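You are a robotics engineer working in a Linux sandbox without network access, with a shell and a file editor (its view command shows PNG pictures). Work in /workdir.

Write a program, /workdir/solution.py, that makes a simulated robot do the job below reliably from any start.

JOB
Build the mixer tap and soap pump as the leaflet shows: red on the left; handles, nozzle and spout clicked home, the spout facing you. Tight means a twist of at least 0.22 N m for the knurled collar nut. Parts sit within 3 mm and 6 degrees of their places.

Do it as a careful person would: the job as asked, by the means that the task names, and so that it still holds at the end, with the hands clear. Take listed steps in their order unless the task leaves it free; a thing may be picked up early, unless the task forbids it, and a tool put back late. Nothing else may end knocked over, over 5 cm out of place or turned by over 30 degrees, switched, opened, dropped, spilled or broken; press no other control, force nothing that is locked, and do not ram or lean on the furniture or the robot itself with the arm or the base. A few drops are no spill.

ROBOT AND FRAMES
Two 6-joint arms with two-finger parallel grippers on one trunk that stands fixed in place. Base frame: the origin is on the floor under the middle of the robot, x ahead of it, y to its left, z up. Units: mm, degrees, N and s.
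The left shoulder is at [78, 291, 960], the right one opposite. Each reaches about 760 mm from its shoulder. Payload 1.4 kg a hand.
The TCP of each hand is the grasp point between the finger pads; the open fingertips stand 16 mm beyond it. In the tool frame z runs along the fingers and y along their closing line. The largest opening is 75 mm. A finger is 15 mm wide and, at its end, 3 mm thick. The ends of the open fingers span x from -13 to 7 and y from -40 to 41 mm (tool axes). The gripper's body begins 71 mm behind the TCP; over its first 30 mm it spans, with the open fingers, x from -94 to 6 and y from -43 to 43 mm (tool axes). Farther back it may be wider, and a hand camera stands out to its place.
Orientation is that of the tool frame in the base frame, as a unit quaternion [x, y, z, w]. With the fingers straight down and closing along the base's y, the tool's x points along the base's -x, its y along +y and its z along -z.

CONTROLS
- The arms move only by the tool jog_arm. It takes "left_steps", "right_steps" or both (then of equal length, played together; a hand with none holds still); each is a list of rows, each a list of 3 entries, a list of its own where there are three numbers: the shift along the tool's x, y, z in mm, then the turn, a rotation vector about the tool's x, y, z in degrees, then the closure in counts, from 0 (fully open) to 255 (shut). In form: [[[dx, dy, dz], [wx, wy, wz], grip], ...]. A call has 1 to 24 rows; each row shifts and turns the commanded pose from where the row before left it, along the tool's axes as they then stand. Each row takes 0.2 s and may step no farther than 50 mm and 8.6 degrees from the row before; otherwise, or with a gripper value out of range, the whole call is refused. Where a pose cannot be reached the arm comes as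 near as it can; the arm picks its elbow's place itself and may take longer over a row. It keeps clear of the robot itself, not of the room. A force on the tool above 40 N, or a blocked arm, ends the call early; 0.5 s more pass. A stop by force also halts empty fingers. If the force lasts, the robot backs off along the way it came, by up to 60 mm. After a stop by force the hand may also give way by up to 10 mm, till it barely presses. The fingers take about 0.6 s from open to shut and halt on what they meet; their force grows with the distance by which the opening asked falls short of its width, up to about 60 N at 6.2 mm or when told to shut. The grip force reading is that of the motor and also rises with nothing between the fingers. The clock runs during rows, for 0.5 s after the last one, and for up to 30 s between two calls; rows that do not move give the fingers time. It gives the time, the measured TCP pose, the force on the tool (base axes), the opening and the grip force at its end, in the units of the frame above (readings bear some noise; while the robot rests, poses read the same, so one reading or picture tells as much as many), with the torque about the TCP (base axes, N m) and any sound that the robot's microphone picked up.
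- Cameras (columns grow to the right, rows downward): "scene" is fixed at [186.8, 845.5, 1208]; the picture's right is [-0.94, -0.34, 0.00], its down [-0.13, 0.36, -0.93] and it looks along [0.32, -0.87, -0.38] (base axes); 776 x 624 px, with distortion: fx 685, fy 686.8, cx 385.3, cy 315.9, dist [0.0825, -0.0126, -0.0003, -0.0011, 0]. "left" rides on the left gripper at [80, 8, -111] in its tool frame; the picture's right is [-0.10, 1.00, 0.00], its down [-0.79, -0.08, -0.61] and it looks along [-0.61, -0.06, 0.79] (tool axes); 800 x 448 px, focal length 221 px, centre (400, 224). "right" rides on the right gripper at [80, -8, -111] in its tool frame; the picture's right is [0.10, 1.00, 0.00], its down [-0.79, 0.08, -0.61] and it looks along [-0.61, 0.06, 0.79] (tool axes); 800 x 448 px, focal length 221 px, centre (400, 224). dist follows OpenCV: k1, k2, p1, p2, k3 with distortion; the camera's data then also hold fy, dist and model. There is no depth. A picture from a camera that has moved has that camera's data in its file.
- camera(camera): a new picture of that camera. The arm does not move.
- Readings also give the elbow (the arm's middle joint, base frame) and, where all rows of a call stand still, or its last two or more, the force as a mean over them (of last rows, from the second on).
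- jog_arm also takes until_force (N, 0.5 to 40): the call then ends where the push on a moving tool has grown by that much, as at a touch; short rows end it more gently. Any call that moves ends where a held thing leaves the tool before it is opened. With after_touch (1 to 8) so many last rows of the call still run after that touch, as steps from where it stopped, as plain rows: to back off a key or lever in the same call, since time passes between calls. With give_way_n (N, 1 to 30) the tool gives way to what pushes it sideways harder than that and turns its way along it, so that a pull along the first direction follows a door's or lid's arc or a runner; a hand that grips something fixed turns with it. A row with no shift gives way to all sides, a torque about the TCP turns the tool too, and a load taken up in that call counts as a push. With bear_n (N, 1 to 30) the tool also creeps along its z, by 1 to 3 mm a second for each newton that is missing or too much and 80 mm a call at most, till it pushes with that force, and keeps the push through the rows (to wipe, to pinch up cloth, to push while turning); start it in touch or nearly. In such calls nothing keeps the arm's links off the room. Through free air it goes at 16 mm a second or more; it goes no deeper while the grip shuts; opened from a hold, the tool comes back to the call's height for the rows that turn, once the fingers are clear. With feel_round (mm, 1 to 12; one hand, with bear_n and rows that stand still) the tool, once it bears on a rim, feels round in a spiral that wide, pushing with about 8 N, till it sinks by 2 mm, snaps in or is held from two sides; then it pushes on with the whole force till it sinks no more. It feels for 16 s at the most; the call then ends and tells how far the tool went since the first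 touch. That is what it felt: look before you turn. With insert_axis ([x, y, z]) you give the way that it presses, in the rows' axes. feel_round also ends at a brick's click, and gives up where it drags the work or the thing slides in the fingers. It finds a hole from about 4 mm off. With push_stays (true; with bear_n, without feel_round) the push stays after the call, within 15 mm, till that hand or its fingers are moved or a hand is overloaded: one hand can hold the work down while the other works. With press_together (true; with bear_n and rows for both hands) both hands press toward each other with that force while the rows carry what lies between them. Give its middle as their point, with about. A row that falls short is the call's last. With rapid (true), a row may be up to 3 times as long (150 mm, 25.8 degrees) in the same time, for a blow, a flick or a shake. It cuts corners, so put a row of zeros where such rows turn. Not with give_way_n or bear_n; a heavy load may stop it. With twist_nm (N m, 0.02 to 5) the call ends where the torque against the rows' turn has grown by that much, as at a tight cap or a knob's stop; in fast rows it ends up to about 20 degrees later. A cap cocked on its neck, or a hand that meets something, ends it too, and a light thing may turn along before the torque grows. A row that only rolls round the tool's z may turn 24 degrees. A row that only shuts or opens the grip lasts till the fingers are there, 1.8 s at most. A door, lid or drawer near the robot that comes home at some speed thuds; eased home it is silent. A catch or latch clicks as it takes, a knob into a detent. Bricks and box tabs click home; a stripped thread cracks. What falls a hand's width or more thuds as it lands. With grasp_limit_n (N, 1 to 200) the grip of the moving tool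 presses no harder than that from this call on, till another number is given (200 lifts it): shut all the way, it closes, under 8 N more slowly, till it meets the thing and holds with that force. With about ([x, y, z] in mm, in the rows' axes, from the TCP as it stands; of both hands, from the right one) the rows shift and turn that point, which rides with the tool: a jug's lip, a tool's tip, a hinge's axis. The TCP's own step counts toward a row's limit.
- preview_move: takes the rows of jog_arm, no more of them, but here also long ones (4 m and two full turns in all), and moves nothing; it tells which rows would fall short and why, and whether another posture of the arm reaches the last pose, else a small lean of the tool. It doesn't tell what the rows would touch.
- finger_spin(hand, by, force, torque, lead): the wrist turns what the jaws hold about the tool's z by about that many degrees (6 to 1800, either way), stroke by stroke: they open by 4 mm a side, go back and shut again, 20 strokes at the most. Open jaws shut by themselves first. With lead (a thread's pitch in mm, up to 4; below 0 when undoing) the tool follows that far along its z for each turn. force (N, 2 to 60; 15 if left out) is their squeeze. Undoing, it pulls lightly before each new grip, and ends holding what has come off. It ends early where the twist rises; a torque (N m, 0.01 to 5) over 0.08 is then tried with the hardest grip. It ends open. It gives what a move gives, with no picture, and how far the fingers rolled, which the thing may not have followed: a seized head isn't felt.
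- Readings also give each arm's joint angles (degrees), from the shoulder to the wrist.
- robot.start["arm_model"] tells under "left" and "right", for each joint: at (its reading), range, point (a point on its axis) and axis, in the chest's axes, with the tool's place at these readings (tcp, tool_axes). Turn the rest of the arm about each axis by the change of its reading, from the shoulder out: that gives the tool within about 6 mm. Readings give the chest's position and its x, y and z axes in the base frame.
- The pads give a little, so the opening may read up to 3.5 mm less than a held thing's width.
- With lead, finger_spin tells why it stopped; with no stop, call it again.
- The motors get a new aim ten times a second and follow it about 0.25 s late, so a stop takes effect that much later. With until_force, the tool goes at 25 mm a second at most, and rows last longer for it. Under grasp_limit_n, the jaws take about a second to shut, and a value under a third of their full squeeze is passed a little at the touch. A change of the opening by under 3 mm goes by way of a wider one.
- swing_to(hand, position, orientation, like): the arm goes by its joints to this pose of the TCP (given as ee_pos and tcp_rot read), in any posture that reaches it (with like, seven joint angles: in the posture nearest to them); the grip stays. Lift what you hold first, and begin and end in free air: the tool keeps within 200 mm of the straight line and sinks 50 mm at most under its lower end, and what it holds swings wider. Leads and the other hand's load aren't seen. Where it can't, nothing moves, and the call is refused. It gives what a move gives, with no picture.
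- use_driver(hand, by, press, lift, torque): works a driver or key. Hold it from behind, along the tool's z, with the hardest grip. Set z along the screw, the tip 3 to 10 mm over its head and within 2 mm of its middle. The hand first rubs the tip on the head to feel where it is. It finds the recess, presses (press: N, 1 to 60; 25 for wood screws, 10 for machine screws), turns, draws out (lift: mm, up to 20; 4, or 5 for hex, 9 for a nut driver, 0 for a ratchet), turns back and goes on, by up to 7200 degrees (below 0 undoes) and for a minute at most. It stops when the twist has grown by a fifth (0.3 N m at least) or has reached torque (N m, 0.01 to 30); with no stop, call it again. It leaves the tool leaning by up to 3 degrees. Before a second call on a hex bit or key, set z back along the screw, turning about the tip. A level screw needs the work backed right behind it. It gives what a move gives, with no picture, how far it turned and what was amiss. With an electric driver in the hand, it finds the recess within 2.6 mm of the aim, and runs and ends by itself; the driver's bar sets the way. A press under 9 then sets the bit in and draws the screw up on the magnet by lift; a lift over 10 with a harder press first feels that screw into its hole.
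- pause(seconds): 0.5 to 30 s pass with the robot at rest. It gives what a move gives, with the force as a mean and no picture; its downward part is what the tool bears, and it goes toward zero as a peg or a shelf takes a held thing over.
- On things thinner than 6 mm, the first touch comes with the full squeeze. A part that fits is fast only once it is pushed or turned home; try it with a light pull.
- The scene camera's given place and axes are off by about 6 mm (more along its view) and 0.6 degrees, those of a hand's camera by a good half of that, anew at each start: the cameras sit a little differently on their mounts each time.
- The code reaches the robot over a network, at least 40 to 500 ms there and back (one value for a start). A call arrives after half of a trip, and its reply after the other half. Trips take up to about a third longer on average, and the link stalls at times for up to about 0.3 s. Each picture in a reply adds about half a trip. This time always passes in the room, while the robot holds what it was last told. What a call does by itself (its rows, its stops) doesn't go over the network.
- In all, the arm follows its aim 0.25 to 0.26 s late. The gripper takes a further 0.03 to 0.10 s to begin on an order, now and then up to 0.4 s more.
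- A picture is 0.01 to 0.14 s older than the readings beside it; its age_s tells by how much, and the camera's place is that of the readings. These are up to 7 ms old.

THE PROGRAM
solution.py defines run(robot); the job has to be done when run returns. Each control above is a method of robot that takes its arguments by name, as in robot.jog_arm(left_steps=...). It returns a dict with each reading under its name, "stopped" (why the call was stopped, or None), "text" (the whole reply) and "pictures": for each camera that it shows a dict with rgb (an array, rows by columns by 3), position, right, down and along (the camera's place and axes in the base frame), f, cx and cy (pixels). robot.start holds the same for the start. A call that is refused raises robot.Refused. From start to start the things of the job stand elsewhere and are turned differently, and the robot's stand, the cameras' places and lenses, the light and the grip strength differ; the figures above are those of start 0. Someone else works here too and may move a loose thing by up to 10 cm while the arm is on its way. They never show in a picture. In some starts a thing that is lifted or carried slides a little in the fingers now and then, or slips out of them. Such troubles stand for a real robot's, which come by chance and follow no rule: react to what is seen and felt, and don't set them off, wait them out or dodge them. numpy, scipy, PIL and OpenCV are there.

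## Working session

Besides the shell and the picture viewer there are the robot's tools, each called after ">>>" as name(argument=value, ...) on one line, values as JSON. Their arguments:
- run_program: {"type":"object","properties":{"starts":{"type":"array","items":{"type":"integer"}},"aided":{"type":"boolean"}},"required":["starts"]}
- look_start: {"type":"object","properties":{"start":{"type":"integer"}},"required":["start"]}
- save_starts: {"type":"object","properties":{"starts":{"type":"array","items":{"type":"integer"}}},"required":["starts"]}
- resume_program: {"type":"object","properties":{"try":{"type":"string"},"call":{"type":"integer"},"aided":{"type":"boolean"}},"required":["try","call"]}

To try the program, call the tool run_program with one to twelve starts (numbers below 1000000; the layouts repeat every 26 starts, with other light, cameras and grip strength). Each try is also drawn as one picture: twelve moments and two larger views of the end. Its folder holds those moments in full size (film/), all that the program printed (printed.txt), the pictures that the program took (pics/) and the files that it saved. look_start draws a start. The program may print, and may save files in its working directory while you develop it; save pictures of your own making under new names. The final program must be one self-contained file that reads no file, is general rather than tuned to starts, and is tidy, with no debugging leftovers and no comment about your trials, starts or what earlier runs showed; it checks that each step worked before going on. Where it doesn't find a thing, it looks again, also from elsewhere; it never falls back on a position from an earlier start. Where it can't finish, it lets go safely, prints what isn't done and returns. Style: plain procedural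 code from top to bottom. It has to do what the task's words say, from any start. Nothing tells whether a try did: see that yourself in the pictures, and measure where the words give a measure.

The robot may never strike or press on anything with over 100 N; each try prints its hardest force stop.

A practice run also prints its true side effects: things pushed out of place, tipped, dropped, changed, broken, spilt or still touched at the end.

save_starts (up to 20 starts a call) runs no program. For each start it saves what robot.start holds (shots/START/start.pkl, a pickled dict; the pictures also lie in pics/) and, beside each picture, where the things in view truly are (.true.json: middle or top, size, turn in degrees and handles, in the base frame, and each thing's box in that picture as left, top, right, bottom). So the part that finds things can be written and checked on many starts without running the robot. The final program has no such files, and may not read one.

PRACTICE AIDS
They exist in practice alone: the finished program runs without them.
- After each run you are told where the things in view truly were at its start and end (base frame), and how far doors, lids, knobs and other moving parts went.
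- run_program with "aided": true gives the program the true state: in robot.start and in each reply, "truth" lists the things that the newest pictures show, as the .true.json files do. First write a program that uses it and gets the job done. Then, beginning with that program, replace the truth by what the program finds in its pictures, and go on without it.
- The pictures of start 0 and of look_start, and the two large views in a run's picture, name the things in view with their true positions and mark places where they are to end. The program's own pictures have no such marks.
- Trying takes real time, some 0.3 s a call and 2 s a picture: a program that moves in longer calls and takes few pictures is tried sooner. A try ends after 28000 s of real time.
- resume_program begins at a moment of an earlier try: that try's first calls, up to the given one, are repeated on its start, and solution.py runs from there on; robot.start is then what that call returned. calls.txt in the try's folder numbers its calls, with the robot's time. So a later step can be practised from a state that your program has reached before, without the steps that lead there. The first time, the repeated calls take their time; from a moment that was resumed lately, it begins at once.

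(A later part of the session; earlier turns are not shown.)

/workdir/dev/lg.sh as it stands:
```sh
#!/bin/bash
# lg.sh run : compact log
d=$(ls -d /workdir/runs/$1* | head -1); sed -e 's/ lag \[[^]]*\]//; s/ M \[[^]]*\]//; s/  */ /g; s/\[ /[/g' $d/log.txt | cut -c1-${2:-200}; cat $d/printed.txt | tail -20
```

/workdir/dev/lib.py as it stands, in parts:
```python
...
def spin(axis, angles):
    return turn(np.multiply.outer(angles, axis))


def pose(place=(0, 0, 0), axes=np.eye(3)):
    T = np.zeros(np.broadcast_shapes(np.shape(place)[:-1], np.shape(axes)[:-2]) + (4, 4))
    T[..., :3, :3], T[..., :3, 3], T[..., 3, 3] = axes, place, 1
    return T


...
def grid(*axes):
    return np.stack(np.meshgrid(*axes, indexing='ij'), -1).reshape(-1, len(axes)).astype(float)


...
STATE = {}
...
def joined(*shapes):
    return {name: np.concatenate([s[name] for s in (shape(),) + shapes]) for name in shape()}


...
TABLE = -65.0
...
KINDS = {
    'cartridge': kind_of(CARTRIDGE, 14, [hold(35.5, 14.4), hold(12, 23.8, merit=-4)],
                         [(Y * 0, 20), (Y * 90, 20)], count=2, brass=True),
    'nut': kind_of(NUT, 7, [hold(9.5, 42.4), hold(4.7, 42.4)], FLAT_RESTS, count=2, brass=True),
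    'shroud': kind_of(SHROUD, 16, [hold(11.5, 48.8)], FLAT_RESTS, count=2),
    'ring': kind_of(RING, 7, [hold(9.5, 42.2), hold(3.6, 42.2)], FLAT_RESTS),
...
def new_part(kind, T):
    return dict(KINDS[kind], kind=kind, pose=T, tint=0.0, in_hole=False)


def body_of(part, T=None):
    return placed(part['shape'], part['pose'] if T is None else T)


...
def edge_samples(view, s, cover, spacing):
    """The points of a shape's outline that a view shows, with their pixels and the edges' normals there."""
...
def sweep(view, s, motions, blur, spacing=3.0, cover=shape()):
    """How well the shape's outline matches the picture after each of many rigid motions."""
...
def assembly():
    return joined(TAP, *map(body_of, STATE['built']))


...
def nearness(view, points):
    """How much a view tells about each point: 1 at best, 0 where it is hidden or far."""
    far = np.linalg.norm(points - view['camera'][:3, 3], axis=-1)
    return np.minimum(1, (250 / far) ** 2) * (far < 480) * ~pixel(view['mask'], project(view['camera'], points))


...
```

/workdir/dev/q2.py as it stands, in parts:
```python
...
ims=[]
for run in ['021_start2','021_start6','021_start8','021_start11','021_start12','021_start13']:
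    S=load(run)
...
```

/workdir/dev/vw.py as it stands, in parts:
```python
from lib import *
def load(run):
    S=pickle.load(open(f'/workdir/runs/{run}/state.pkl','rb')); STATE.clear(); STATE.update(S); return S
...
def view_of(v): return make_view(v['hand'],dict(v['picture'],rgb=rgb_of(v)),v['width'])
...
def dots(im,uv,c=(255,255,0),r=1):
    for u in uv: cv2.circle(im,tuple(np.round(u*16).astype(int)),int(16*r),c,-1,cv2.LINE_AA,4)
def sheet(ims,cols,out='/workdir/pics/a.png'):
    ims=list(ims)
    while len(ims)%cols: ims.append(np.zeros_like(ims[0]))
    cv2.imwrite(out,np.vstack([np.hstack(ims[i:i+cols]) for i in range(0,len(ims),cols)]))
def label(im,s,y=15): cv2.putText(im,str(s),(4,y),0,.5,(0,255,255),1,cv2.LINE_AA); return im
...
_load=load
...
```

>>> run_program(starts=[8,2,5,0,1,3,17,20,21,24], aided=true)

```text
start 8: the simulator could not run this start; take another

start 2: the program ran to its end; ended at 122 s after 39 calls; force stops 1, the hardest at 45 N; side effects: tap spout is still touched; picture: runs/024_start2/film.png
truly, at the start (base frame, mm): red tap cartridge middle [323.0, 335.0, 755.0], turned -100.0 degrees; valve shroud middle [476.0, 306.0, 742.0], turned -81.0 degrees; blue tap cartridge middle [326.0, 124.0, 755.0], turned -108.0 degrees; valve shroud middle [397.0, 96.0, 742.0], turned -117.0 degrees; spout bush middle [336.0, -360.0, 747.0], turned -112.0 degrees; spout trim ring middle [410.0, -395.0, 736.0], turned -81.0 degrees; soap pump flange middle [370.0, -275.0, 760.0], turned -90.0 degrees; soap pump middle [440.0, -275.0, 778.0], turned -90.0 degrees; knurled collar nut middle [405.0, 327.0, 737.0], turned -94.0 degrees; red cross handle middle [599.0, 306.0, 744.0], turned -78.0 degrees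; knurled collar nut middle [412.0, 230.0, 737.0], turned -108.0 degrees; blue cross handle middle [641.0, 104.0, 744.0], turned -33.0 degrees; swivel spout middle [559.0, -313.0, 842.0], turned 50.0 degrees; soap nozzle middle [513.0, -394.0, 742.0], turned 80.0 degrees
truly, at the end (base frame, mm): red tap cartridge middle [323.0, 335.0, 755.0], turned -100.0 degrees; valve shroud middle [476.0, 306.0, 742.0], turned -81.0 degrees; blue tap cartridge middle [326.0, 124.0, 755.0], turned -108.0 degrees; valve shroud middle [397.0, 96.0, 742.0], turned -117.0 degrees; spout bush middle [336.0, -360.0, 747.0], turned -112.0 degrees; spout trim ring middle [410.0, -395.0, 736.0], turned -81.0 degrees; soap pump flange middle [370.0, -275.0, 760.0], turned -90.0 degrees; soap pump middle [440.0, -275.0, 778.0], turned -90.0 degrees; knurled collar nut middle [405.0, 327.0, 737.0], turned -94.0 degrees; red cross handle middle [599.0, 306.0, 744.0], turned -78.0 degrees; knurled collar nut middle [412.0, 230.0, 737.0], turned -108.0 degrees; blue cross handle middle [641.0, 104.0, 744.0], turned -33.0 degrees; swivel spout middle [558.0, -312.0, 842.0], turned 46.0 degrees; soap nozzle middle [513.0, -394.0, 742.0], turned 80.0 degrees; oak sample middle [490.0, -575.0, 738.0], turned -94.0 degrees; concrete sample middle [380.0, -575.0, 738.0], turned -87.0 degrees

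start 5: the simulator could not run this start; take another

start 0: the program ran to its end; ended at 251 s after 94 calls; force stops 0; side effects: none; picture: runs/024_start0/film.png
truly, at the start (base frame, mm): red tap cartridge middle [468.0, 380.0, 755.0], turned -70.0 degrees; valve shroud middle [600.0, 255.0, 742.0], turned -60.0 degrees; blue tap cartridge middle [424.0, 201.0, 755.0], turned -74.0 degrees; valve shroud middle [519.0, 246.0, 742.0], turned -111.0 degrees; spout bush middle [395.0, -346.0, 747.0], turned -61.0 degrees; spout trim ring middle [410.0, -409.0, 736.0], turned -80.0 degrees; soap pump flange middle [370.0, -275.0, 760.0], turned -90.0 degrees; soap pump middle [440.0, -275.0, 778.0], turned -90.0 degrees; knurled collar nut middle [408.0, 322.0, 737.0], turned -112.0 degrees; red cross handle middle [708.0, 268.0, 744.0], turned -38.0 degrees; knurled collar nut middle [392.0, 103.0, 737.0], turned -87.0 degrees; blue cross handle middle [646.0, 99.0, 744.0], turned -62.0 degrees; swivel spout middle [559.0, -313.0, 842.0], turned 50.0 degrees; soap nozzle middle [489.0, -408.0, 742.0], turned 82.0 degrees
truly, at the end (base frame, mm): red tap cartridge middle [468.0, 380.0, 755.0], turned -70.0 degrees; valve shroud middle [600.0, 255.0, 742.0], turned -60.0 degrees; blue tap cartridge middle [424.0, 201.0, 755.0], turned -74.0 degrees; valve shroud middle [519.0, 246.0, 742.0], turned -111.0 degrees; spout bush middle [395.0, -346.0, 747.0], turned -61.0 degrees; spout trim ring middle [410.0, -409.0, 736.0], turned -80.0 degrees; soap pump flange middle [370.0, -275.0, 760.0], turned -90.0 degrees; soap pump middle [440.0, -275.0, 778.0], turned -90.0 degrees; knurled collar nut middle [408.0, 322.0, 737.0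], turned -112.0 degrees; red cross handle middle [708.0, 268.0, 744.0], turned -38.0 degrees; knurled collar nut middle [392.0, 103.0, 737.0], turned -87.0 degrees; blue cross handle middle [344.0, -57.0, 744.0], turned 28.0 degrees; swivel spout middle [557.0, -317.0, 841.0], turned 45.0 degrees; soap nozzle middle [489.0, -408.0, 742.0], turned 82.0 degrees; concrete sample middle [380.0, -575.0, 738.0], turned -87.0 degrees; oak sample middle [490.0, -575.0, 738.0], turned -94.0 degrees

start 1: the program did not end by itself; ended at 86 s after 38 calls; force stops 0; side effects: none; picture: runs/024_start1/film.png
truly, at the start (base frame, mm): red tap cartridge middle [349.0, 291.0, 755.0], turned -107.0 degrees; valve shroud middle [487.0, 321.0, 742.0], turned -93.0 degrees; blue tap cartridge middle [366.0, 188.0, 755.0], turned -111.0 degrees; valve shroud middle [467.0, 206.0, 742.0], turned -58.0 degrees; spout bush middle [342.0, -366.0, 747.0], turned -103.0 degrees; spout trim ring middle [429.0, -385.0, 736.0], turned -67.0 degrees; soap pump flange middle [370.0, -275.0, 760.0], turned -90.0 degrees; soap pump middle [440.0, -275.0, 778.0], turned -90.0 degrees; knurled collar nut middle [417.0, 296.0, 737.0], turned -95.0 degrees; red cross handle middle [683.0, 277.0, 744.0], turned -77.0 degrees; knurled collar nut middle [412.0, 107.0, 737.0], turned -69.0 degrees; blue cross handle middle [624.0, 174.0, 744.0], turned -36.0 degrees; swivel spout middle [559.0, -313.0, 842.0], turned 50.0 degrees; soap nozzle middle [568.0, -437.0, 742.0], turned 107.0 degrees
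truly, at the end (base frame, mm): red tap cartridge middle [349.0, 291.0, 755.0], turned -107.0 degrees; valve shroud middle [487.0, 321.0, 742.0], turned -93.0 degrees; blue tap cartridge middle [366.0, 188.0, 755.0], turned -111.0 degrees; valve shroud middle [467.0, 206.0, 742.0], turned -58.0 degrees; spout bush middle [342.0, -366.0, 747.0], turned -103.0 degrees; spout trim ring middle [429.0, -385.0, 736.0], turned -67.0 degrees; soap pump flange middle [370.0, -275.0, 760.0], turned -90.0 degrees; soap pump middle [440.0, -275.0, 778.0], turned -90.0 degrees; knurled collar nut middle [417.0, 296.0, 737.0], turned -95.0 degrees; red cross handle middle [683.0, 277.0, 744.0], turned -77.0 degrees; knurled collar nut middle [412.0, 107.0, 737.0], turned -69.0 degrees; blue cross handle middle [624.0, 174.0, 744.0], turned -36.0 degrees; swivel spout middle [559.0, -313.0, 842.0], turned 50.0 degrees; soap nozzle middle [568.0, -437.0, 742.0], turned 107.0 degrees; concrete sample middle [380.0, -575.0, 738.0], turned -87.0 degrees; oak sample middle [490.0, -575.0, 738.0], turned -94.0 degrees

start 3: the program ran to its end; ended at 94 s after 40 calls; force stops 0; side effects: tap spout is still touched; picture: runs/024_start3/film.png
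truly, at the start (base frame, mm): red tap cartridge middle [344.0, 313.0, 755.0], turned -74.0 degrees; valve shroud middle [523.0, 310.0, 742.0], turned -95.0 degrees; blue tap cartridge middle [386.0, 145.0, 755.0], turned -93.0 degrees; valve shroud middle [489.0, 192.0, 742.0], turned -83.0 degrees; spout bush middle [367.0, -376.0, 747.0], turned -72.0 degrees; spout trim ring middle [438.0, -380.0, 736.0], turned -95.0 degrees; soap pump flange middle [370.0, -275.0, 760.0], turned -90.0 degrees; soap pump middle [440.0, -275.0, 778.0], turned -90.0 degrees; knurled collar nut middle [411.0, 340.0, 737.0], turned -77.0 degrees; red cross handle middle [633.0, 315.0, 744.0], turned -63.0 degrees; knurled collar nut middle [416.0, 211.0, 737.0], turned -106.0 degrees; swivel spout middle [559.0, -313.0, 842.0], turned 50.0 degrees; soap nozzle middle [585.0, -425.0, 742.0], turned 67.0 degrees
truly, at the end (base frame, mm): red tap cartridge middle [344.0, 313.0, 755.0], turned -74.0 degrees; valve shroud middle [523.0, 310.0, 742.0], turned -95.0 degrees; blue tap cartridge middle [386.0, 145.0, 755.0], turned -93.0 degrees; valve shroud middle [489.0, 192.0, 742.0], turned -83.0 degrees; spout bush middle [367.0, -376.0, 747.0], turned -72.0 degrees; spout trim ring middle [438.0, -380.0, 736.0], turned -95.0 degrees; soap pump flange middle [370.0, -275.0, 760.0], turned -90.0 degrees; soap pump middle [440.0, -275.0, 778.0], turned -90.0 degrees; knurled collar nut middle [411.0, 340.0, 737.0], turned -77.0 degrees; red cross handle middle [633.0, 315.0, 744.0], turned -63.0 degrees; knurled collar nut middle [416.0, 211.0, 737.0], turned -106.0 degrees; blue cross handle middle [581.0, 199.0, 744.0], turned -49.0 degrees; swivel spout middle [561.0, -308.0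, 843.0], turned 51.0 degrees; soap nozzle middle [585.0, -425.0, 742.0], turned 67.0 degrees; oak sample middle [490.0, -575.0, 738.0], turned -94.0 degrees; concrete sample middle [380.0, -575.0, 738.0], turned -87.0 degrees

start 17: the simulator could not run this start; take another

start 20: the program did not end by itself; ended at 74 s after 38 calls; force stops 0; side effects: none; picture: runs/024_start20/film.png
truly, at the start (base frame, mm): red tap cartridge middle [436.0, 185.0, 755.0], turned -89.0 degrees; valve shroud middle [410.0, 330.0, 742.0], turned -69.0 degrees; blue tap cartridge middle [329.0, 163.0, 755.0], turned -79.0 degrees; valve shroud middle [500.0, 194.0, 742.0], turned -91.0 degrees; spout bush middle [340.0, -382.0, 747.0], turned -111.0 degrees; spout trim ring middle [427.0, -388.0, 736.0], turned -104.0 degrees; soap pump flange middle [370.0, -275.0, 760.0], turned -90.0 degrees; soap pump middle [440.0, -275.0, 778.0], turned -90.0 degrees; knurled collar nut middle [524.0, 366.0, 737.0], turned -84.0 degrees; red cross handle middle [631.0, 320.0, 744.0], turned -78.0 degrees; knurled collar nut middle [417.0, 246.0, 737.0], turned -105.0 degrees; swivel spout middle [559.0, -313.0, 842.0], turned 50.0 degrees; soap nozzle middle [582.0, -424.0, 742.0], turned 57.0 degrees
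truly, at the end (base frame, mm): red tap cartridge middle [436.0, 185.0, 755.0], turned -89.0 degrees; valve shroud middle [410.0, 330.0, 742.0], turned -69.0 degrees; blue tap cartridge middle [329.0, 163.0, 755.0], turned -79.0 degrees; valve shroud middle [500.0, 194.0, 742.0], turned -91.0 degrees; spout bush middle [340.0, -382.0, 747.0], turned -111.0 degrees; spout trim ring middle [427.0, -388.0, 736.0], turned -104.0 degrees; soap pump flange middle [370.0, -275.0, 760.0], turned -90.0 degrees; soap pump middle [440.0, -275.0, 778.0], turned -90.0 degrees; knurled collar nut middle [524.0, 366.0, 737.0], turned -84.0 degrees; red cross handle middle [631.0, 320.0, 744.0], turned -78.0 degrees; knurled collar nut middle [417.0, 246.0, 737.0], turned -105.0 degrees; blue cross handle middle [607.0, 189.0, 744.0], turned -50.0 degrees; swivel spout middle [559.0, -313.0, 842.0], turned 50.0 degrees; soap nozzle middle [582.0, -424.0, 742.0], turned 57.0 degrees; concrete sample middle [380.0, -575.0, 738.0], turned -87.0 degrees; oak sample middle [490.0, -575.0, 738.0], turned -94.0 degrees

start 21: the program ran to its end; ended at 155 s after 47 calls; force stops 0; side effects: tap spout is still touched; picture: runs/024_start21/film.png
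truly, at the start (base frame, mm): red tap cartridge middle [346.0, 258.0, 755.0], turned -55.0 degrees; valve shroud middle [488.0, 324.0, 742.0], turned -102.0 degrees; blue tap cartridge middle [408.0, 198.0, 755.0], turned -70.0 degrees; valve shroud middle [466.0, 203.0, 742.0], turned -93.0 degrees; spout bush middle [339.0, -421.0, 747.0], turned -73.0 degrees; spout trim ring middle [412.0, -382.0, 736.0], turned -74.0 degrees; soap pump flange middle [370.0, -275.0, 760.0], turned -90.0 degrees; soap pump middle [440.0, -275.0, 778.0], turned -90.0 degrees; knurled collar nut middle [405.0, 298.0, 737.0], turned -94.0 degrees; red cross handle middle [600.0, 311.0, 744.0], turned -44.0 degrees; knurled collar nut middle [364.0, 102.0, 737.0], turned -89.0 degrees; swivel spout middle [559.0, -313.0, 842.0], turned 50.0 degrees; soap nozzle middle [611.0, -422.0, 742.0], turned 115.0 degrees
truly, at the end (base frame, mm): red tap cartridge middle [346.0, 258.0, 755.0], turned -55.0 degrees; valve shroud middle [488.0, 324.0, 742.0], turned -102.0 degrees; blue tap cartridge middle [408.0, 198.0, 755.0], turned -70.0 degrees; valve shroud middle [466.0, 203.0, 742.0], turned -93.0 degrees; spout bush middle [339.0, -421.0, 747.0], turned -73.0 degrees; spout trim ring middle [412.0, -382.0, 736.0], turned -74.0 degrees; soap pump flange middle [370.0, -275.0, 760.0], turned -90.0 degrees; soap pump middle [440.0, -275.0, 778.0], turned -90.0 degrees; knurled collar nut middle [405.0, 298.0, 737.0], turned -94.0 degrees; red cross handle middle [600.0, 311.0, 744.0], turned -44.0 degrees; knurled collar nut middle [364.0, 102.0, 737.0], turned -89.0 degrees; blue cross handle middle [584.0, 184.0, 744.0], turned -33.0 degrees; swivel spout middle [525.0, -219.0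, 842.0], turned 165.0 degrees; soap nozzle middle [611.0, -422.0, 742.0], turned 115.0 degrees; leaflet middle [771.0, -10.0, 943.0], turned -90.0 degrees; blue door sample middle [600.0, -575.0, 738.0], turned -88.0 degrees

start 24: the program ran to its end; ended at 139 s after 41 calls; force stops 1, the hardest at 46 N; side effects: none; picture: runs/024_start24/film.png
truly, at the start (base frame, mm): red tap cartridge middle [363.0, 292.0, 755.0], turned -85.0 degrees; valve shroud middle [495.0, 298.0, 742.0], turned -82.0 degrees; blue tap cartridge middle [409.0, 266.0, 755.0], turned -103.0 degrees; valve shroud middle [427.0, 171.0, 742.0], turned -94.0 degrees; spout bush middle [380.0, -399.0, 747.0], turned -81.0 degrees; spout trim ring middle [439.0, -412.0, 736.0], turned -87.0 degrees; soap pump flange middle [370.0, -275.0, 760.0], turned -90.0 degrees; soap pump middle [440.0, -275.0, 778.0], turned -90.0 degrees; knurled collar nut middle [411.0, 351.0, 737.0], turned -77.0 degrees; red cross handle middle [589.0, 310.0, 744.0], turned -34.0 degrees; knurled collar nut middle [361.0, 123.0, 737.0], turned -81.0 degrees; swivel spout middle [559.0, -313.0, 842.0], turned 50.0 degrees; soap nozzle middle [568.0, -431.0, 742.0], turned 84.0 degrees
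truly, at the end (base frame, mm): red tap cartridge middle [363.0, 292.0, 755.0], turned -85.0 degrees; valve shroud middle [495.0, 298.0, 742.0], turned -82.0 degrees; blue tap cartridge middle [409.0, 266.0, 755.0], turned -103.0 degrees; valve shroud middle [427.0, 171.0, 742.0], turned -94.0 degrees; spout bush middle [380.0, -399.0, 747.0], turned -81.0 degrees; spout trim ring middle [439.0, -412.0, 736.0], turned -87.0 degrees; soap pump flange middle [370.0, -275.0, 760.0], turned -90.0 degrees; soap pump middle [440.0, -275.0, 778.0], turned -90.0 degrees; knurled collar nut middle [411.0, 351.0, 737.0], turned -77.0 degrees; red cross handle middle [589.0, 310.0, 744.0], turned -34.0 degrees; knurled collar nut middle [361.0, 123.0, 737.0], turned -81.0 degrees; blue cross handle middle [598.0, 201.0, 744.0], turned -62.0 degrees; swivel spout middle [557.0, -316.0, 841.0], turned 46.0 degrees; soap nozzle middle [568.0, -431.0, 742.0], turned 84.0 degrees; leaflet middle [771.0, -10.0, 943.0], turned -90.0 degrees; oak sample middle [490.0, -575.0, 738.0], turned -94.0 degrees
```

```bash
cd /workdir/dev; ls /workdir/runs | grep 024; for s in 2 1 20; do echo ==== $s; ./lg.sh 024_start$s/ 220 | tail -32; done; dmesg 2>/dev/null | tail -5; cat /sys/fs/cgroup/memory.events /sys/fs/cgroup/memory.peak /sys/fs/cgroup/memory.max 2>/dev/null
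```

```text
024_start0
024_start1
024_start17
024_start2
024_start20
024_start21
024_start24
024_start3
024_start5
024_start8
==== 2
==== 1
==== 20sed: can't read /workdir/runs/024_start2/calls.txt/log.txt: Not a directory
cat: /workdir/runs/024_start2/calls.txt/printed.txt: Not a directory
sed: can't read /workdir/runs/024_start1/calls.txt/log.txt: Not a directory
cat: /workdir/runs/024_start1/calls.txt/printed.txt: Not a directory
sed: can't read /workdir/runs/024_start20/calls.txt/log.txt: Not a directory
cat: /workdir/runs/024_start20/calls.txt/printed.txt: Not a directory
```

View /workdir/runs/024_start2/film.png

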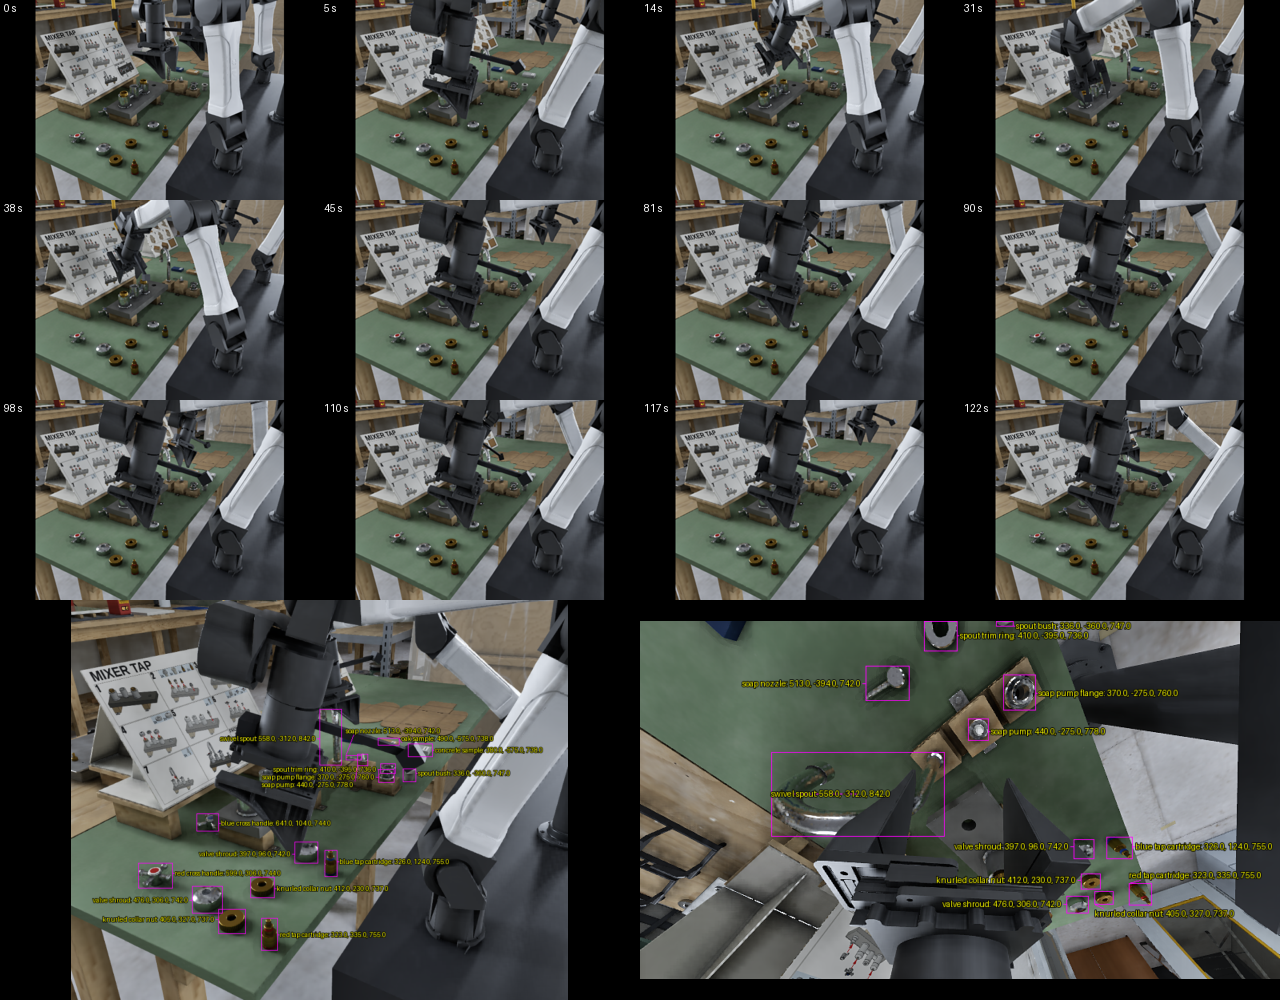

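```bash
cd /workdir/dev; cat > lg.sh <<'E'
#!/bin/bash
# lg.sh run : compact log
d=/workdir/runs/$1; sed -e 's/ lag \[[^]]*\]//; s/ M \[[^]]*\]//; s/  */ /g; s/\[ /[/g' $d/log.txt | cut -c1-${2:-200}; cat $d/printed.txt | tail -20
E
./lg.sh 024_start2 240 | tail -30; for s in 1 20 8 5; do echo ==== $s; ./lg.sh 024_start$s 200 | tail -7; done; cat /sys/fs/cgroup/memory.events /sys/fs/cgroup/memory.peak /sys/fs/cgroup/memory.max 2>/dev/null; free -m; nproc
```

```text
FOUND shroud [-143.98 80.77 -65. ] tilt 0 yaw -0 tint -0.00
FOUND pump [-101.13 -290.2 -57.01] tilt 0 yaw 0 tint 0.00
FOUND cartridge [-215.56 108.05 -65. ] tilt 0 yaw 0 tint -0.36
FOUND shroud [-65.94 290.46 -65. ] tilt 0 yaw 0 tint 0.00
FOUND flange [-171.13 -290.29 -57. ] tilt 0 yaw 0 tint 0.00
FOUND handle [60.06 292.53 -65. ] tilt 0 yaw 13 tint 0.07
FOUND handle [101.47 88.75 -65. ] tilt 0 yaw 59 tint -0.18
 hunch 117 [-219.15 310.54 -51. ] cartridge/0 0.41 nut/0 0.19 handle/0 0.01
 hunch 154 [-48.5 -405.78 -52. ] nozzle/0 0.56 handle/0 0.31 ring/0 0.26
 berth spout 0.59 -43.919651837848484
LOOK ['cartridge', 'ring', 'bush', 'nozzle', 'spout'] [-27.12 -290.09 37.99]
 travel [-18.22 -259.01 103.15] (17, array([44., 44.]), np.float64(44.0), np.float64(211.0))
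 39 r 121.3 [-65.8 -281.9 128.1] h48 t9.1 F [-12.8, -1.1, 5.9] w 74.2 0.1 stopped in row 18 (right hand): the force on the tool passed its limit at 45 N (the readings are from after the stop); the commanded pose is now the measured one stop
FAILED the right arm was stopped on its way Traceback (most recent call last):
 File "solution.py", line 1947, in run
 get_bearings()
 ~~~~~~~~~~~~^^
 File "solution.py", line 1912, in get_bearings
 search(list(KINDS), views, tumbled=False)
 ~~~~~~^^^^^^^^^^^^^^^^^^^^^^^^^^^^^^^^^^^
 File "solution.py", line 1227, in search
 views += filter(None, [look_at(target, views)])
 ~~~~~~~^^^^^^^^^^^^^^^
 File "solution.py", line 1175, in look_at
 travel(hand, T, width=75, grip=0, still=2)
 ~~~~~~^^^^^^^^^^^^^^^^^^^^^^^^^^^^^^^^^^^^
 File "solution.py", line 914, in travel
 raise Unfinished(f'the {hand} arm was stopped on its way')
<run_path>.Unfinished: the right arm was stopped on its way

==== 1
 hunch 257 [-191.26 279.15 -51. ] cartridge/0 0.64 nut/0 0.28 nozzle/0 -0.01
 hunch 137 [-175.64 173.26 -51. ] cartridge/0 0.90 nut/0 0.43 nozzle/0 0.27
 hunch 290 [-129.16 92.25 -58. ] nut/0 1.27 ring/0 0.44 cartridge/0 0.29
 hunch 332 [-124.28 281.18 -58. ] nut/0 1.13 cartridge/0 0.30 ring/0 0.26
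 hunch 258 [-111.67 -400.12 -58. ] ring/0 0.70 shroud/0 0.51 bush/0 0.50
 hunch 320 [-74.39 190.86 -49. ] shroud/0 0.83 ring/0 0.58 flange/0 0.44
 hunch 394 [-54.61 306.27 -49. ] shroud/0 0.74 ring/0 0.50 bush/0 0.40
==== 20
mount right [-0.26 0.06 0.05 -1.4 -2.45 5.02] 0.73
errors right [-0.05 0.41 0.73 1.16 1.23 1.31 -0.3 -0.75 -1.8 3.54 15.89 12.08 -0.06 -0.02 0.02 -0.41 -0.34 -0.59]
 37 r 71.3 [-144.2 -75.5 203.1] h25 t34.8 F [0.6, 0.7, 0.8] w 74.8 0.0 
 38 r 74.4 [-286.6 -396.9 203.5] h-18 t15.2 F [-0.3, 0.5, 0.1] w 74.8 0.1 
 hunch 2970 [-100.99 -290.41 -45.01] rack/0 0.83
FOUND rack [-100.99 -290.41 -65.01] tilt 0 yaw -0 tint 0.00
 hunch 184 [-212.91 148.09 -51. ] cartridge/0 0.87 nut/0 0.30 nozzle/0 0.30
==== 8
FOUND pump [-101.62 -289.48 -57.01] tilt 0 yaw 0 tint 0.00
FOUND shroud [-56.64 171.06 -65. ] tilt 0 yaw -0 tint 0.00
FOUND cartridge [-138.37 152.1 -65. ] tilt 0 yaw 0 tint -0.50
FOUND cartridge [-114.99 198.16 -65. ] tilt 0 yaw 0 tint 0.10
FOUND shroud [27.02 207.37 -65. ] tilt 0 yaw -0 tint 0.00
FOUND handle [153.08 249.62 -65. ] tilt 0 yaw 19 tint 0.15
 hunch 105 [-105.84 -427.21 -52. ] nozzle/0 0.45 ring/0 0.38 shroud/0 0.38
==== 5
 29 r 109.3 [-129.3 -60. 141. ] h10 t10.4 F [-1.75, -1.11, -0.7] w 75.2 0.1 
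 tap right [-0.17 -0.03 0.06 0.11 0.23 -1.36] 0.62
 31 r 113.5 [-149.1 -199.7 129.4] h51 t28.5 F [1.07, 0.37, 0.45] w 75.2 0.1 
 tap right [-0.32 0.09 -0.05 -0.36 -1.44 0.92] 0.5
 33 r 118.7 [-11.6 -259.3 199.5] h54 t46.8 F [-0.57, 0.0, 0.23] w 75.2 0.0 
 tap right [-0.28 -0.1 0.33 0.72 -2.43 1.21] 0.6
 35 r 123.1 [-30.2 -74.2 131.2] h25 t35.1 F [-1.22, -1.12, -0.3] w 75.2 0.0 
               total        used        free      shared  buff/cache   available
Mem:            3984         352        3592          13         262        3631
Swap:              0           0           0
2
```

```bash
cd /workdir/dev; ls /workdir/runs/024_start0/pics | head -8; ./lg.sh 024_start0 170 | grep -v -E "^ tap|hunch|FOUND" | tail -95; cat m1.txt | cut -c1-150 | head -20
```

```text
000_left.json
000_left.png
000_right.json
000_right.png
000_scene.json
000_scene.png
005_left.json
005_left.png
 berth spout 0.64 -132.51635368033448
 berth flange 0.67 -0.5163536763443962
 berth spout 0.64 -132.51635368033448
LOOK ['ring', 'bush', 'flange', 'spout'] [-171.77 -288.78 -31.01]
 travel [-150.89 -281.66 42.45] (14, array([44., 35.]), np.float64(35.0), np.float64(224.0))
 39 r 111.4 [-151.9 -284. 43.9] h-0 t14.9 F [-0.87, -0.23, -0.06] w 74.9 0.1 
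 berth flange 0.81 -0.5163536763443962
 berth spout 0.64 -132.51635368033448
 berth spout 0.64 -132.51635368033448
 berth spout 0.64 -132.51635368033448
LOOK ['spout'] [-27.77 -290.07 37.99]
 travel [-17.38 -328.51 103.55] (14, array([35., 44.]), np.float64(35.0), np.float64(104.0))
 41 r 129.3 [-53. -281.6 128. ] h-78 t13.6 F [-10.49, 17.51, 13.84] w 74.6 0.1 
 berth spout 0.53 -48.51635367624837
MARK bearings 42
STEP blue handle
DRAG blue handle [107.11 83.68 -65. ]
 touch 11.7 left
 travel [-302.59 -366.45 224.07] (16, array([-2., 44.]), np.float64(-2.0), np.float64(238.0))
 43 r 139.0 [-282.8 -364.9 183.4] h-30 t26.7 F [0.4, 1.1, 1.2] w 75.1 0.1 
 travel [107.15 83.61 28.86] (27, array([44., -4.]), np.float64(-4.0), np.float64(200.0))
 44 l 144.1 [106.5 83.5 30.9] h-59 t40.0 F [-3.27, 0.88, 0.11] w 0.0 41.8 
 locate handle [-0.23 1.58 -2.42] 0.56
 travel [108.54 81.54 29.07] (2, array([23., 22.]), np.float64(22.0), np.float64(29.0))
 46 l 146.2 [108.5 81.5 30.8] h-59 t40.0 F [-2.3, 0.4, -0.2] w 0.0 41.8 
 47 l 148.4 [108.1 81.4 8.4] h-59 t39.9 F [-1.91, 0.8, -0.02] w 0.0 42.1 
 locate handle [-0.77 -0.41 -2.25] 0.5
 touch 11.7 left
 way out [12. 10. 9. 8. 8. 8. 8. 8. 9. 13. 13. 14. 13. 13. 13. 16. 16. 14. 14. 20. 25. 23. 15.]
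 travel [107.56 81.49 1.9 ] (2, array([19., 19.]), np.float64(19.0), np.float64(7.0))
 49 l 153.1 [106.3 81.4 0.6] h-59 t39.9 F [3.6, -0.3, -0.6] w 0.0 41.7 
 50 l 155.3 [105.9 81.7 -13.3] h-59 t40.0 F [2.14, -0.16, -0.12] w 0.0 41.7 
 51 l 156.7 [109.2 81.5 -12.5] h-59 t40.1 F [-1.52, 0.26, -0.1] w 0.0 41.9 
 52 l 159.2 [109.3 81. -16.1] h-59 t39.9 F [-1.65, 0.75, 0.28] w 0.0 41.9 
 53 l 160.9 [110.1 80. -18.7] h-59 t40.4 F [2.05, -0.79, 2.14] w 0.0 42.2 
 54 l 162.9 [112.5 78. -22.9] h-60 t41.0 F [2.2, -0.59, 0.9] w 0.0 41.8 
 55 l 164.3 [113.3 78.2 -23.9] h-60 t41.1 F [1.69, -0.61, 1.69] w 0.0 41.9 
MARK touch 55
 56 l 166.3 [116.6 102.3 -26.4] h-60 t41.0 F [1.84, -0.56, 0.51] w 0.0 41.1 
 TRUTH red cross handle [168. 253. -51.] tilt 0 yaw -38.0
 TRUTH blue cross handle [105. 91. -51.] tilt 0 yaw -55.0
 58 l 169.4 [110.2 127.7 -29.9] h-59 t40.1 F [0.93, -0.13, 0.01] w 0.0 42.0 
 TRUTH red cross handle [168. 253. -51.] tilt 0 yaw -38.0
 TRUTH blue cross handle [104. 100. -51.] tilt 0 yaw -8.0
 60 l 171.9 [86. 147.6 -32.2] h-59 t39.7 F [2.52, -0.1, -0.27] w 0.0 41.9 
 TRUTH red cross handle [168. 253. -51.] tilt 0 yaw -38.0
 TRUTH blue cross handle [109. 107. -51.] tilt 0 yaw 37.0
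 62 l 174.4 [60.7 159.1 -33.2] h-59 t39.7 F [1.55, -0.15, -0.52] w 0.0 41.7 
 TRUTH red cross handle [168. 253. -51.] tilt 0 yaw -38.0
 TRUTH blue cross handle [109. 107. -51.] tilt 0 yaw 38.0
 64 l 176.9 [36.5 171. -32.4] h-59 t39.8 F [0.92, -0.2, -0.49] w 0.0 41.9 
 TRUTH red cross handle [168. 253. -51.] tilt 0 yaw -38.0
 TRUTH blue cross handle [109. 107. -51.] tilt 0 yaw 38.0
 66 l 179.7 [24.5 176.8 -33.6] h-59 t39.8 F [1.1, -0.19, -0.45] w 0.0 41.7 
 TRUTH red cross handle [168. 253. -51.] tilt 0 yaw -38.0
 TRUTH blue cross handle [109. 107. -51.] tilt 0 yaw 38.0
 68 l 182.3 [25.4 177.2 5.6] h-59 t40.0 F [0.4, -0.01, -0.84] w 0.0 42.0 
LOOK ['handle'] [30. 165. -53.]
 travel [21.29 168.35 59.82] (9, array([18., 38.]), np.float64(18.0), np.float64(60.0))
 69 l 185.2 [20.1 167.4 59.7] h-68 t15.1 F [-1.29, 0.29, -0.36] w 75.2 0.1 
LOOK ['handle'] [107.76 104.51 -48. ]
 travel [72. 108.37 59.34] (11, array([38., 29.]), np.float64(29.0), np.float64(60.0))
 71 l 191.3 [71.4 107.5 57.7] h-17 t29.7 F [1.25, -0.04, -0.13] w 75.2 0.1 
LOOK ['handle'] [109.9 105.18 -48. ]
 travel [71.09 202.71 72.3 ] (13, array([29., 44.]), np.float64(27.0), np.float64(72.0))
 73 l 201.6 [71.5 202.5 73.5] h-72 t45.0 F [-0.6, -0.37, 0.2] w 75.2 0.1 
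PLAN blue handle left False [109.24 105.12 -65. ] -> [-195. -75. -65.] hold 2 tilt 30
 travel [94.03 125.04 14.18] (6, array([44., 4.]), np.float64(4.0), np.float64(81.0))
 75 l 212.5 [94.8 124. 15.4] h-53 t30.3 F [-2.62, 0.75, 0.16] w 21.6 0.1 
 locate handle [-0.37 1.71 -2.06] 0.47
 travel [89.74 131.23 14.33] (3, array([21., 17.]), np.float64(17.0), np.float64(34.0))
 77 l 216.0 [88.6 130.5 13. ] h-53 t29.8 F [1.6, 0.0, 0.2] w 21.6 0.1 
 78 l 218.2 [88.8 130.9 -6.8] h-53 t30.1 F [0.66, 0.09, 0.13] w 21.6 0.0 
 locate handle [-1.02 -1.61 0.15] 0.39
 80 l 220.7 [90.6 131.2 -35.7] h-54 t29.8 F [-0.05, -0.21, 0.41] w 21.6 0.1 
 81 l 223.2 [90.5 130.9 -35.7] h-54 t29.9 F [-0.37, 0.06, 1.03] w 11.5 7.7 {'grasp_limit_n': 7} 
 82 l 224.5 [90.3 130.9 -35.7] h-54 t29.9 F [1.6, -0.1, 1.92] w 11.0 22.2 {'grasp_limit_n': 25} 
 83 l 226.4 [90.4 131.1 -35.8] h-54 t29.9 F [0.37, -0.06, 1.19] w 11.0 60.0 {'grasp_limit_n': 200} 
 84 l 231.5 [80.6 135. -35. ] h-54 t29.4 F [-0.4, 0.4, 0.1] w 11.0 60.1 
 85 l 233.2 [80.3 135.9 -1. ] h-54 t29.6 F [3.7, 0.0, -1.0] w 11.0 60.3 
 TRUTH red cross handle [168. 253. -51.] tilt 0 yaw -38.0
 TRUTH blue cross handle [98. 110. -18.] tilt 0 yaw 34.0
 travel [-212.37 -45.08 -10.48] (23, array([12., 25.]), np.float64(11.0), np.float64(60.0))
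 87 l 239.6 [-214.6 -43.7 -8.8] h-60 t29.6 F [-1.2, 1.1, -0.3] w 11.0 60.2 
 88 l 242.2 [-214.6 -43.7 -29.4] h-60 t29.4 F [0.08, 0.29, -0.45] w 11.0 60.2 
 89 l 244.0 [-214.3 -43.8 -33.7] h-60 t29.4 F [-0.52, 0.7, -0.39] w 11.0 60.7 
 90 l 245.8 [-213.2 -44.9 -35.9] h-60 t29.7 F [-0.81, 1.48, 3.53] w 11.0 59.6 
 91 l 247.0 [-213.4 -45.3 -35.5] h-60 t29.7 F [0.4, -0.9, 0.5] w 11.0 59.8 
 92 l 248.6 [-212.4 -45.7 -35.4] h-60 t29.9 F [0.17, 0.39, 0.26] w 25.1 0.1 
 93 l 250.6 [-212.7 -46.2 -5.4] h-60 t30.1 F [0.33, -0.72, -1.06] w 25.1 0.0 
 TRUTH red cross handle [168. 253. -51.] tilt 0 yaw -38.0
 TRUTH blue cross handle [-196. -72. -51.] tilt 0 yaw 28.0
PLAN blue handle right True [-195.91 -74.67 -65. ] -> [0. -75. 76.] hold 0 tilt 30
STEP red handle
PLAN red handle left True [169.24 252.55 -65. ] -> [0. 75. 76.] hold 0 tilt 45
===== 11 The mixer tap and the soap pump are built. robot time 471 calls 133 cpu 17 longest 1.7
   STEP soap nozzle
   PLAN soap nozzle right True [ -31.38 -425.25  -65.  ] -> [   0.  -170.    37.5] hold 0 tilt 15 headings [-124, 50] lean 0
      travel [ -57.59 -464.1    11.15] (19, array([44., 44.]), np.float64(44.0), np.float64(210.0))
      travel [ -29.63 -422.64   11.15] (6, array([44., 10.]), np.float64(10.0), np.float64(11.0))
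      travel [  -2.02 -172.41   95.55] (26, array([12., 23.]), np.float64(-2.0), np.float64(112.0))
   MISHAP the right arm has no clear way None
      travel [-176.95 -126.07  -13.85] (19, array([14., 25.]), np.float64(14.0), np.float64(85.0))
   PLAN soap nozzle right True [-174. -125.  -65.] -> [   0.  -170.    37.5] hold 0 tilt 30 headings [-10, 20] lean 0
      travel [-131.23 -132.54    9.87] (7, array([19., 26.]), np.float64(19.0), np.float64(10.0))
      travel [-180.47 -123.86    9.87] (9, array([26., 36.]), np.float64(26.0), np.float64(10.0))
      travel [  -6.17 -172.25   94.27] (12, array([35., 23.]), np.float64(23.0), np.float64(105.0))
      watch 0.96 [-128.19   13.08  135.02]
      travel [  1.45  -8.87 124.12] (29, array([44., 31.]), np.float64(31.0), np.float64(221.0))
      miss [ 0.  0.  0.  0. -0.  7.]
      miss [ 0. -0. -0. -0.  0.  0.]
      BASE 33.2 ['snap']
   STEP red handle
   PLAN red handle left True [105. 313. -65.] -> [ 0. 75. 76.] hold 0 tilt 35 headings [-48, 0] lean 0
      travel [-303.37 -299.33  209.51] (19, array([15., 44.]), np.float64(15.0), np.float64(210.0))
```

```bash
cd /workdir/dev; export OMP_NUM_THREADS=1 OPENBLAS_NUM_THREADS=1; python3 - <<'E'
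s=open('vw.py').read()
s=s.replace("    for v in S.get('views',[]): v['run']=run\n","    for v,f in zip(S.get('views',[]),sorted([f for f in glob.glob(f'/workdir/runs/{run}/pics/*.png') if '/000_' not in f],key=lambda f:int(f.split('/')[-1].split('_')[0]))): v['file']=f\n")
s=s.replace("""cv2.imread(f"/workdir/runs/{v['run']}/pics/{v['call']:03d}_{v['hand']}.png")""","cv2.imread(v['file'])")
s=s.replace("from lib import *","from lib import *\nimport glob")
open('vw.py','w').write(s)
E
cat > q10.py <<'E'
from vw import *
import vw,sys
ims=[]
for run in ('024_start0','024_start21','021_start11'):
    S=vw._load(run); R=pose((-101,-290,TABLE)); STATE['loose']=[new_part('rack',R)]; STATE['built']=[]
    part=new_part('spout',None); yaws=np.arange(-180,180,4); P=R@pose(KINDS['spout']['berth'],spin(Z,yaws)); cover=joined(assembly(),body_of(STATE['loose'][0]))
    shifts = pose(grid(*[np.arange(-3, 3.1, 1.5)] * 2, [0]))
    for v in [v for v in S['views'] if v['tag']=='cal'][1:]:
        w=view_of(v)
        n=np.array([len(edge_samples(w,body_of(part,T),cover,3.0)[0]) for T in P]); sc=np.array([sweep(w,body_of(part,T),shifts,.7,3.0,cover).max() for T in P])
        ev=(sc-.15)*n; i=np.argmin(abs(yaws+40))
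        print(run,v['call'],v['hand'][0],w['camera'][:3,3].round(),'near %.2f'%nearness(w,np.array([[-27,-290,150]]))[0],'true: n',n[i],'%.2f'%sc[i],'| best mean',yaws[sc.argmax()],n[sc.argmax()],'%.2f'%sc.max(),'| best ev',yaws[ev.argmax()],round(ev.max()))
        if run=='024_start0' and v['hand']=='right':
            im=w['rgb'][...,::-1].copy(); dots(im,edge_samples(w,body_of(part,P[i]),cover,12.0)[1]); ims.append(label(im,v['call']))
sheet(ims[:8],2)
E
python3 q10.py
```

```text
024_start0 6 l [-190.  111.  216.] near 0.33 true: n 263 0.38 | best mean -40 263 0.38 | best ev -40 61
024_start0 8 l [-168.  -21.  184.] near 0.00 true: n 0 0.00 | best mean -20 33 0.16 | best ev -20 0
024_start0 10 l [-77. 256. 213.] near 0.00 true: n 269 0.40 | best mean -40 269 0.40 | best ev -40 68
024_start0 12 l [-227.   86.  233.] near 0.33 true: n 260 0.49 | best mean -60 215 0.52 | best ev -40 88
024_start0 14 l [-206.  308.  189.] near 0.00 true: n 134 0.29 | best mean -180 49 0.36 | best ev -40 19
024_start0 16 l [-83. 374. 219.] near 0.00 true: n 184 0.34 | best mean -4 148 0.43 | best ev -8 41
024_start0 18 l [-144.  136.  175.] near 0.32 true: n 265 0.42 | best mean -76 210 0.44 | best ev -40 71
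024_start0 22 r [-262. -148.  299.] near 0.64 true: n 222 0.60 | best mean -40 222 0.60 | best ev -40 100
024_start0 24 r [-195. -109.  213.] near 0.00 true: n 114 0.45 | best mean 136 77 0.66 | best ev 136 39
024_start0 26 r [-170.   28.  182.] near 0.51 true: n 264 0.49 | best mean -40 264 0.49 | best ev -40 90
024_start0 28 r [ -75. -259.  217.] near 0.00 true: n 0 0.00 | best mean 20 16 0.59 | best ev 20 7
024_start0 30 r [-225.  -84.  235.] near 0.70 true: n 220 0.50 | best mean -44 215 0.58 | best ev -44 92
024_start0 32 r [-206. -308.  191.] near 1.00 true: n 153 0.47 | best mean -52 149 0.50 | best ev -52 52
024_start0 34 r [ -85. -372.  220.] near 1.00 true: n 90 0.34 | best mean -132 39 0.37 | best ev -40 17
024_start0 36 r [-144. -138.  175.] near 0.00 true: n 0 0.00 | best mean 44 97 0.14 | best ev -180 0
024_start21 6 l [-191.  110.  216.] near 0.33 true: n 263 0.38 | best mean -40 263 0.38 | best ev -40 60
024_start21 8 l [-168.  -21.  185.] near 0.00 true: n 0 0.00 | best mean -16 40 0.09 | best ev -180 0
024_start21 10 l [-80. 253. 212.] near 0.00 true: n 261 0.38 | best mean -36 262 0.39 | best ev -36 64
024_start21 12 l [-226.   86.  232.] near 0.33 true: n 260 0.46 | best mean -60 215 0.49 | best ev -40 80
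024_start21 14 l [-207.  308.  190.] near 0.00 true: n 147 0.19 | best mean -24 152 0.22 | best ev -24 10
024_start21 16 l [-85. 373. 219.] near 0.00 true: n 119 0.36 | best mean -24 121 0.37 | best ev -24 27
024_start21 18 l [-142.  135.  173.] near 0.32 true: n 266 0.40 | best mean -28 268 0.42 | best ev -28 71
024_start21 22 r [-251. -152.  298.] near 0.68 true: n 221 0.57 | best mean -40 221 0.57 | best ev -40 94
024_start21 24 r [-192. -115.  214.] near 0.00 true: n 117 0.44 | best mean 136 74 0.74 | best ev -44 59
024_start21 26 r [-171.   24.  184.] near 0.52 true: n 264 0.44 | best mean -40 264 0.44 | best ev -40 78
024_start21 28 r [ -79. -255.  216.] near 0.00 true: n 0 0.00 | best mean 20 14 0.56 | best ev 108 6
024_start21 30 r [-226.  -85.  234.] near 0.71 true: n 219 0.53 | best mean -44 214 0.58 | best ev -44 91
024_start21 32 r [-209. -309.  192.] near 1.00 true: n 153 0.37 | best mean -48 151 0.42 | best ev -48 40
024_start21 34 r [ -86. -373.  221.] near 1.00 true: n 89 0.32 | best mean -40 89 0.32 | best ev -36 16
024_start21 36 r [-145. -138.  175.] near 0.00 true: n 0 0.00 | best mean 44 98 0.19 | best ev 44 4
021_start11 6 l [-195.  112.  215.] near 0.32 true: n 263 0.43 | best mean -40 263 0.43 | best ev -40 75
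021_start11 8 l [-78. 257. 216.] near 0.00 true: n 269 0.35 | best mean -28 269 0.36 | best ev -28 56
021_start11 10 l [-227.   86.  233.] near 0.33 true: n 260 0.48 | best mean -60 215 0.48 | best ev -40 86
021_start11 12 l [-212.  306.  191.] near 0.00 true: n 141 0.26 | best mean -168 59 0.31 | best ev -24 25
021_start11 14 l [-88. 371. 220.] near 0.00 true: n 168 0.31 | best mean 4 139 0.37 | best ev -24 32
021_start11 16 l [-145.  139.  176.] near 0.32 true: n 265 0.43 | best mean -40 265 0.43 | best ev -40 75
021_start11 26 r [-237.  -59.  299.] near 0.52 true: n 221 0.60 | best mean -40 221 0.60 | best ev -40 100
021_start11 28 r [-189. -106.  217.] near 0.00 true: n 87 0.50 | best mean -48 36 0.71 | best ev -40 30
021_start11 30 r [-170.   22.  187.] near 0.53 true: n 264 0.45 | best mean -40 264 0.45 | best ev -40 81
021_start11 32 r [ -79. -252.  212.] near 0.00 true: n 0 0.00 | best mean 20 8 0.63 | best ev 24 6
021_start11 34 r [-228.  -87.  230.] near 0.71 true: n 219 0.57 | best mean -44 198 0.60 | best ev -40 91
021_start11 36 r [-209. -310.  193.] near 1.00 true: n 155 0.39 | best mean -48 152 0.46 | best ev -48 48
021_start11 38 r [ -86. -373.  223.] near 1.00 true: n 86 0.33 | best mean -132 36 0.36 | best ev -36 18
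021_start11 40 r [-263.  118.  225.] near 0.27 true: n 198 0.47 | best mean -16 143 0.62 | best ev -24 69
021_start11 42 r [-144. -134.  176.] near 0.00 true: n 0 0.00 | best mean 44 97 0.18 | best ev 44 3
```

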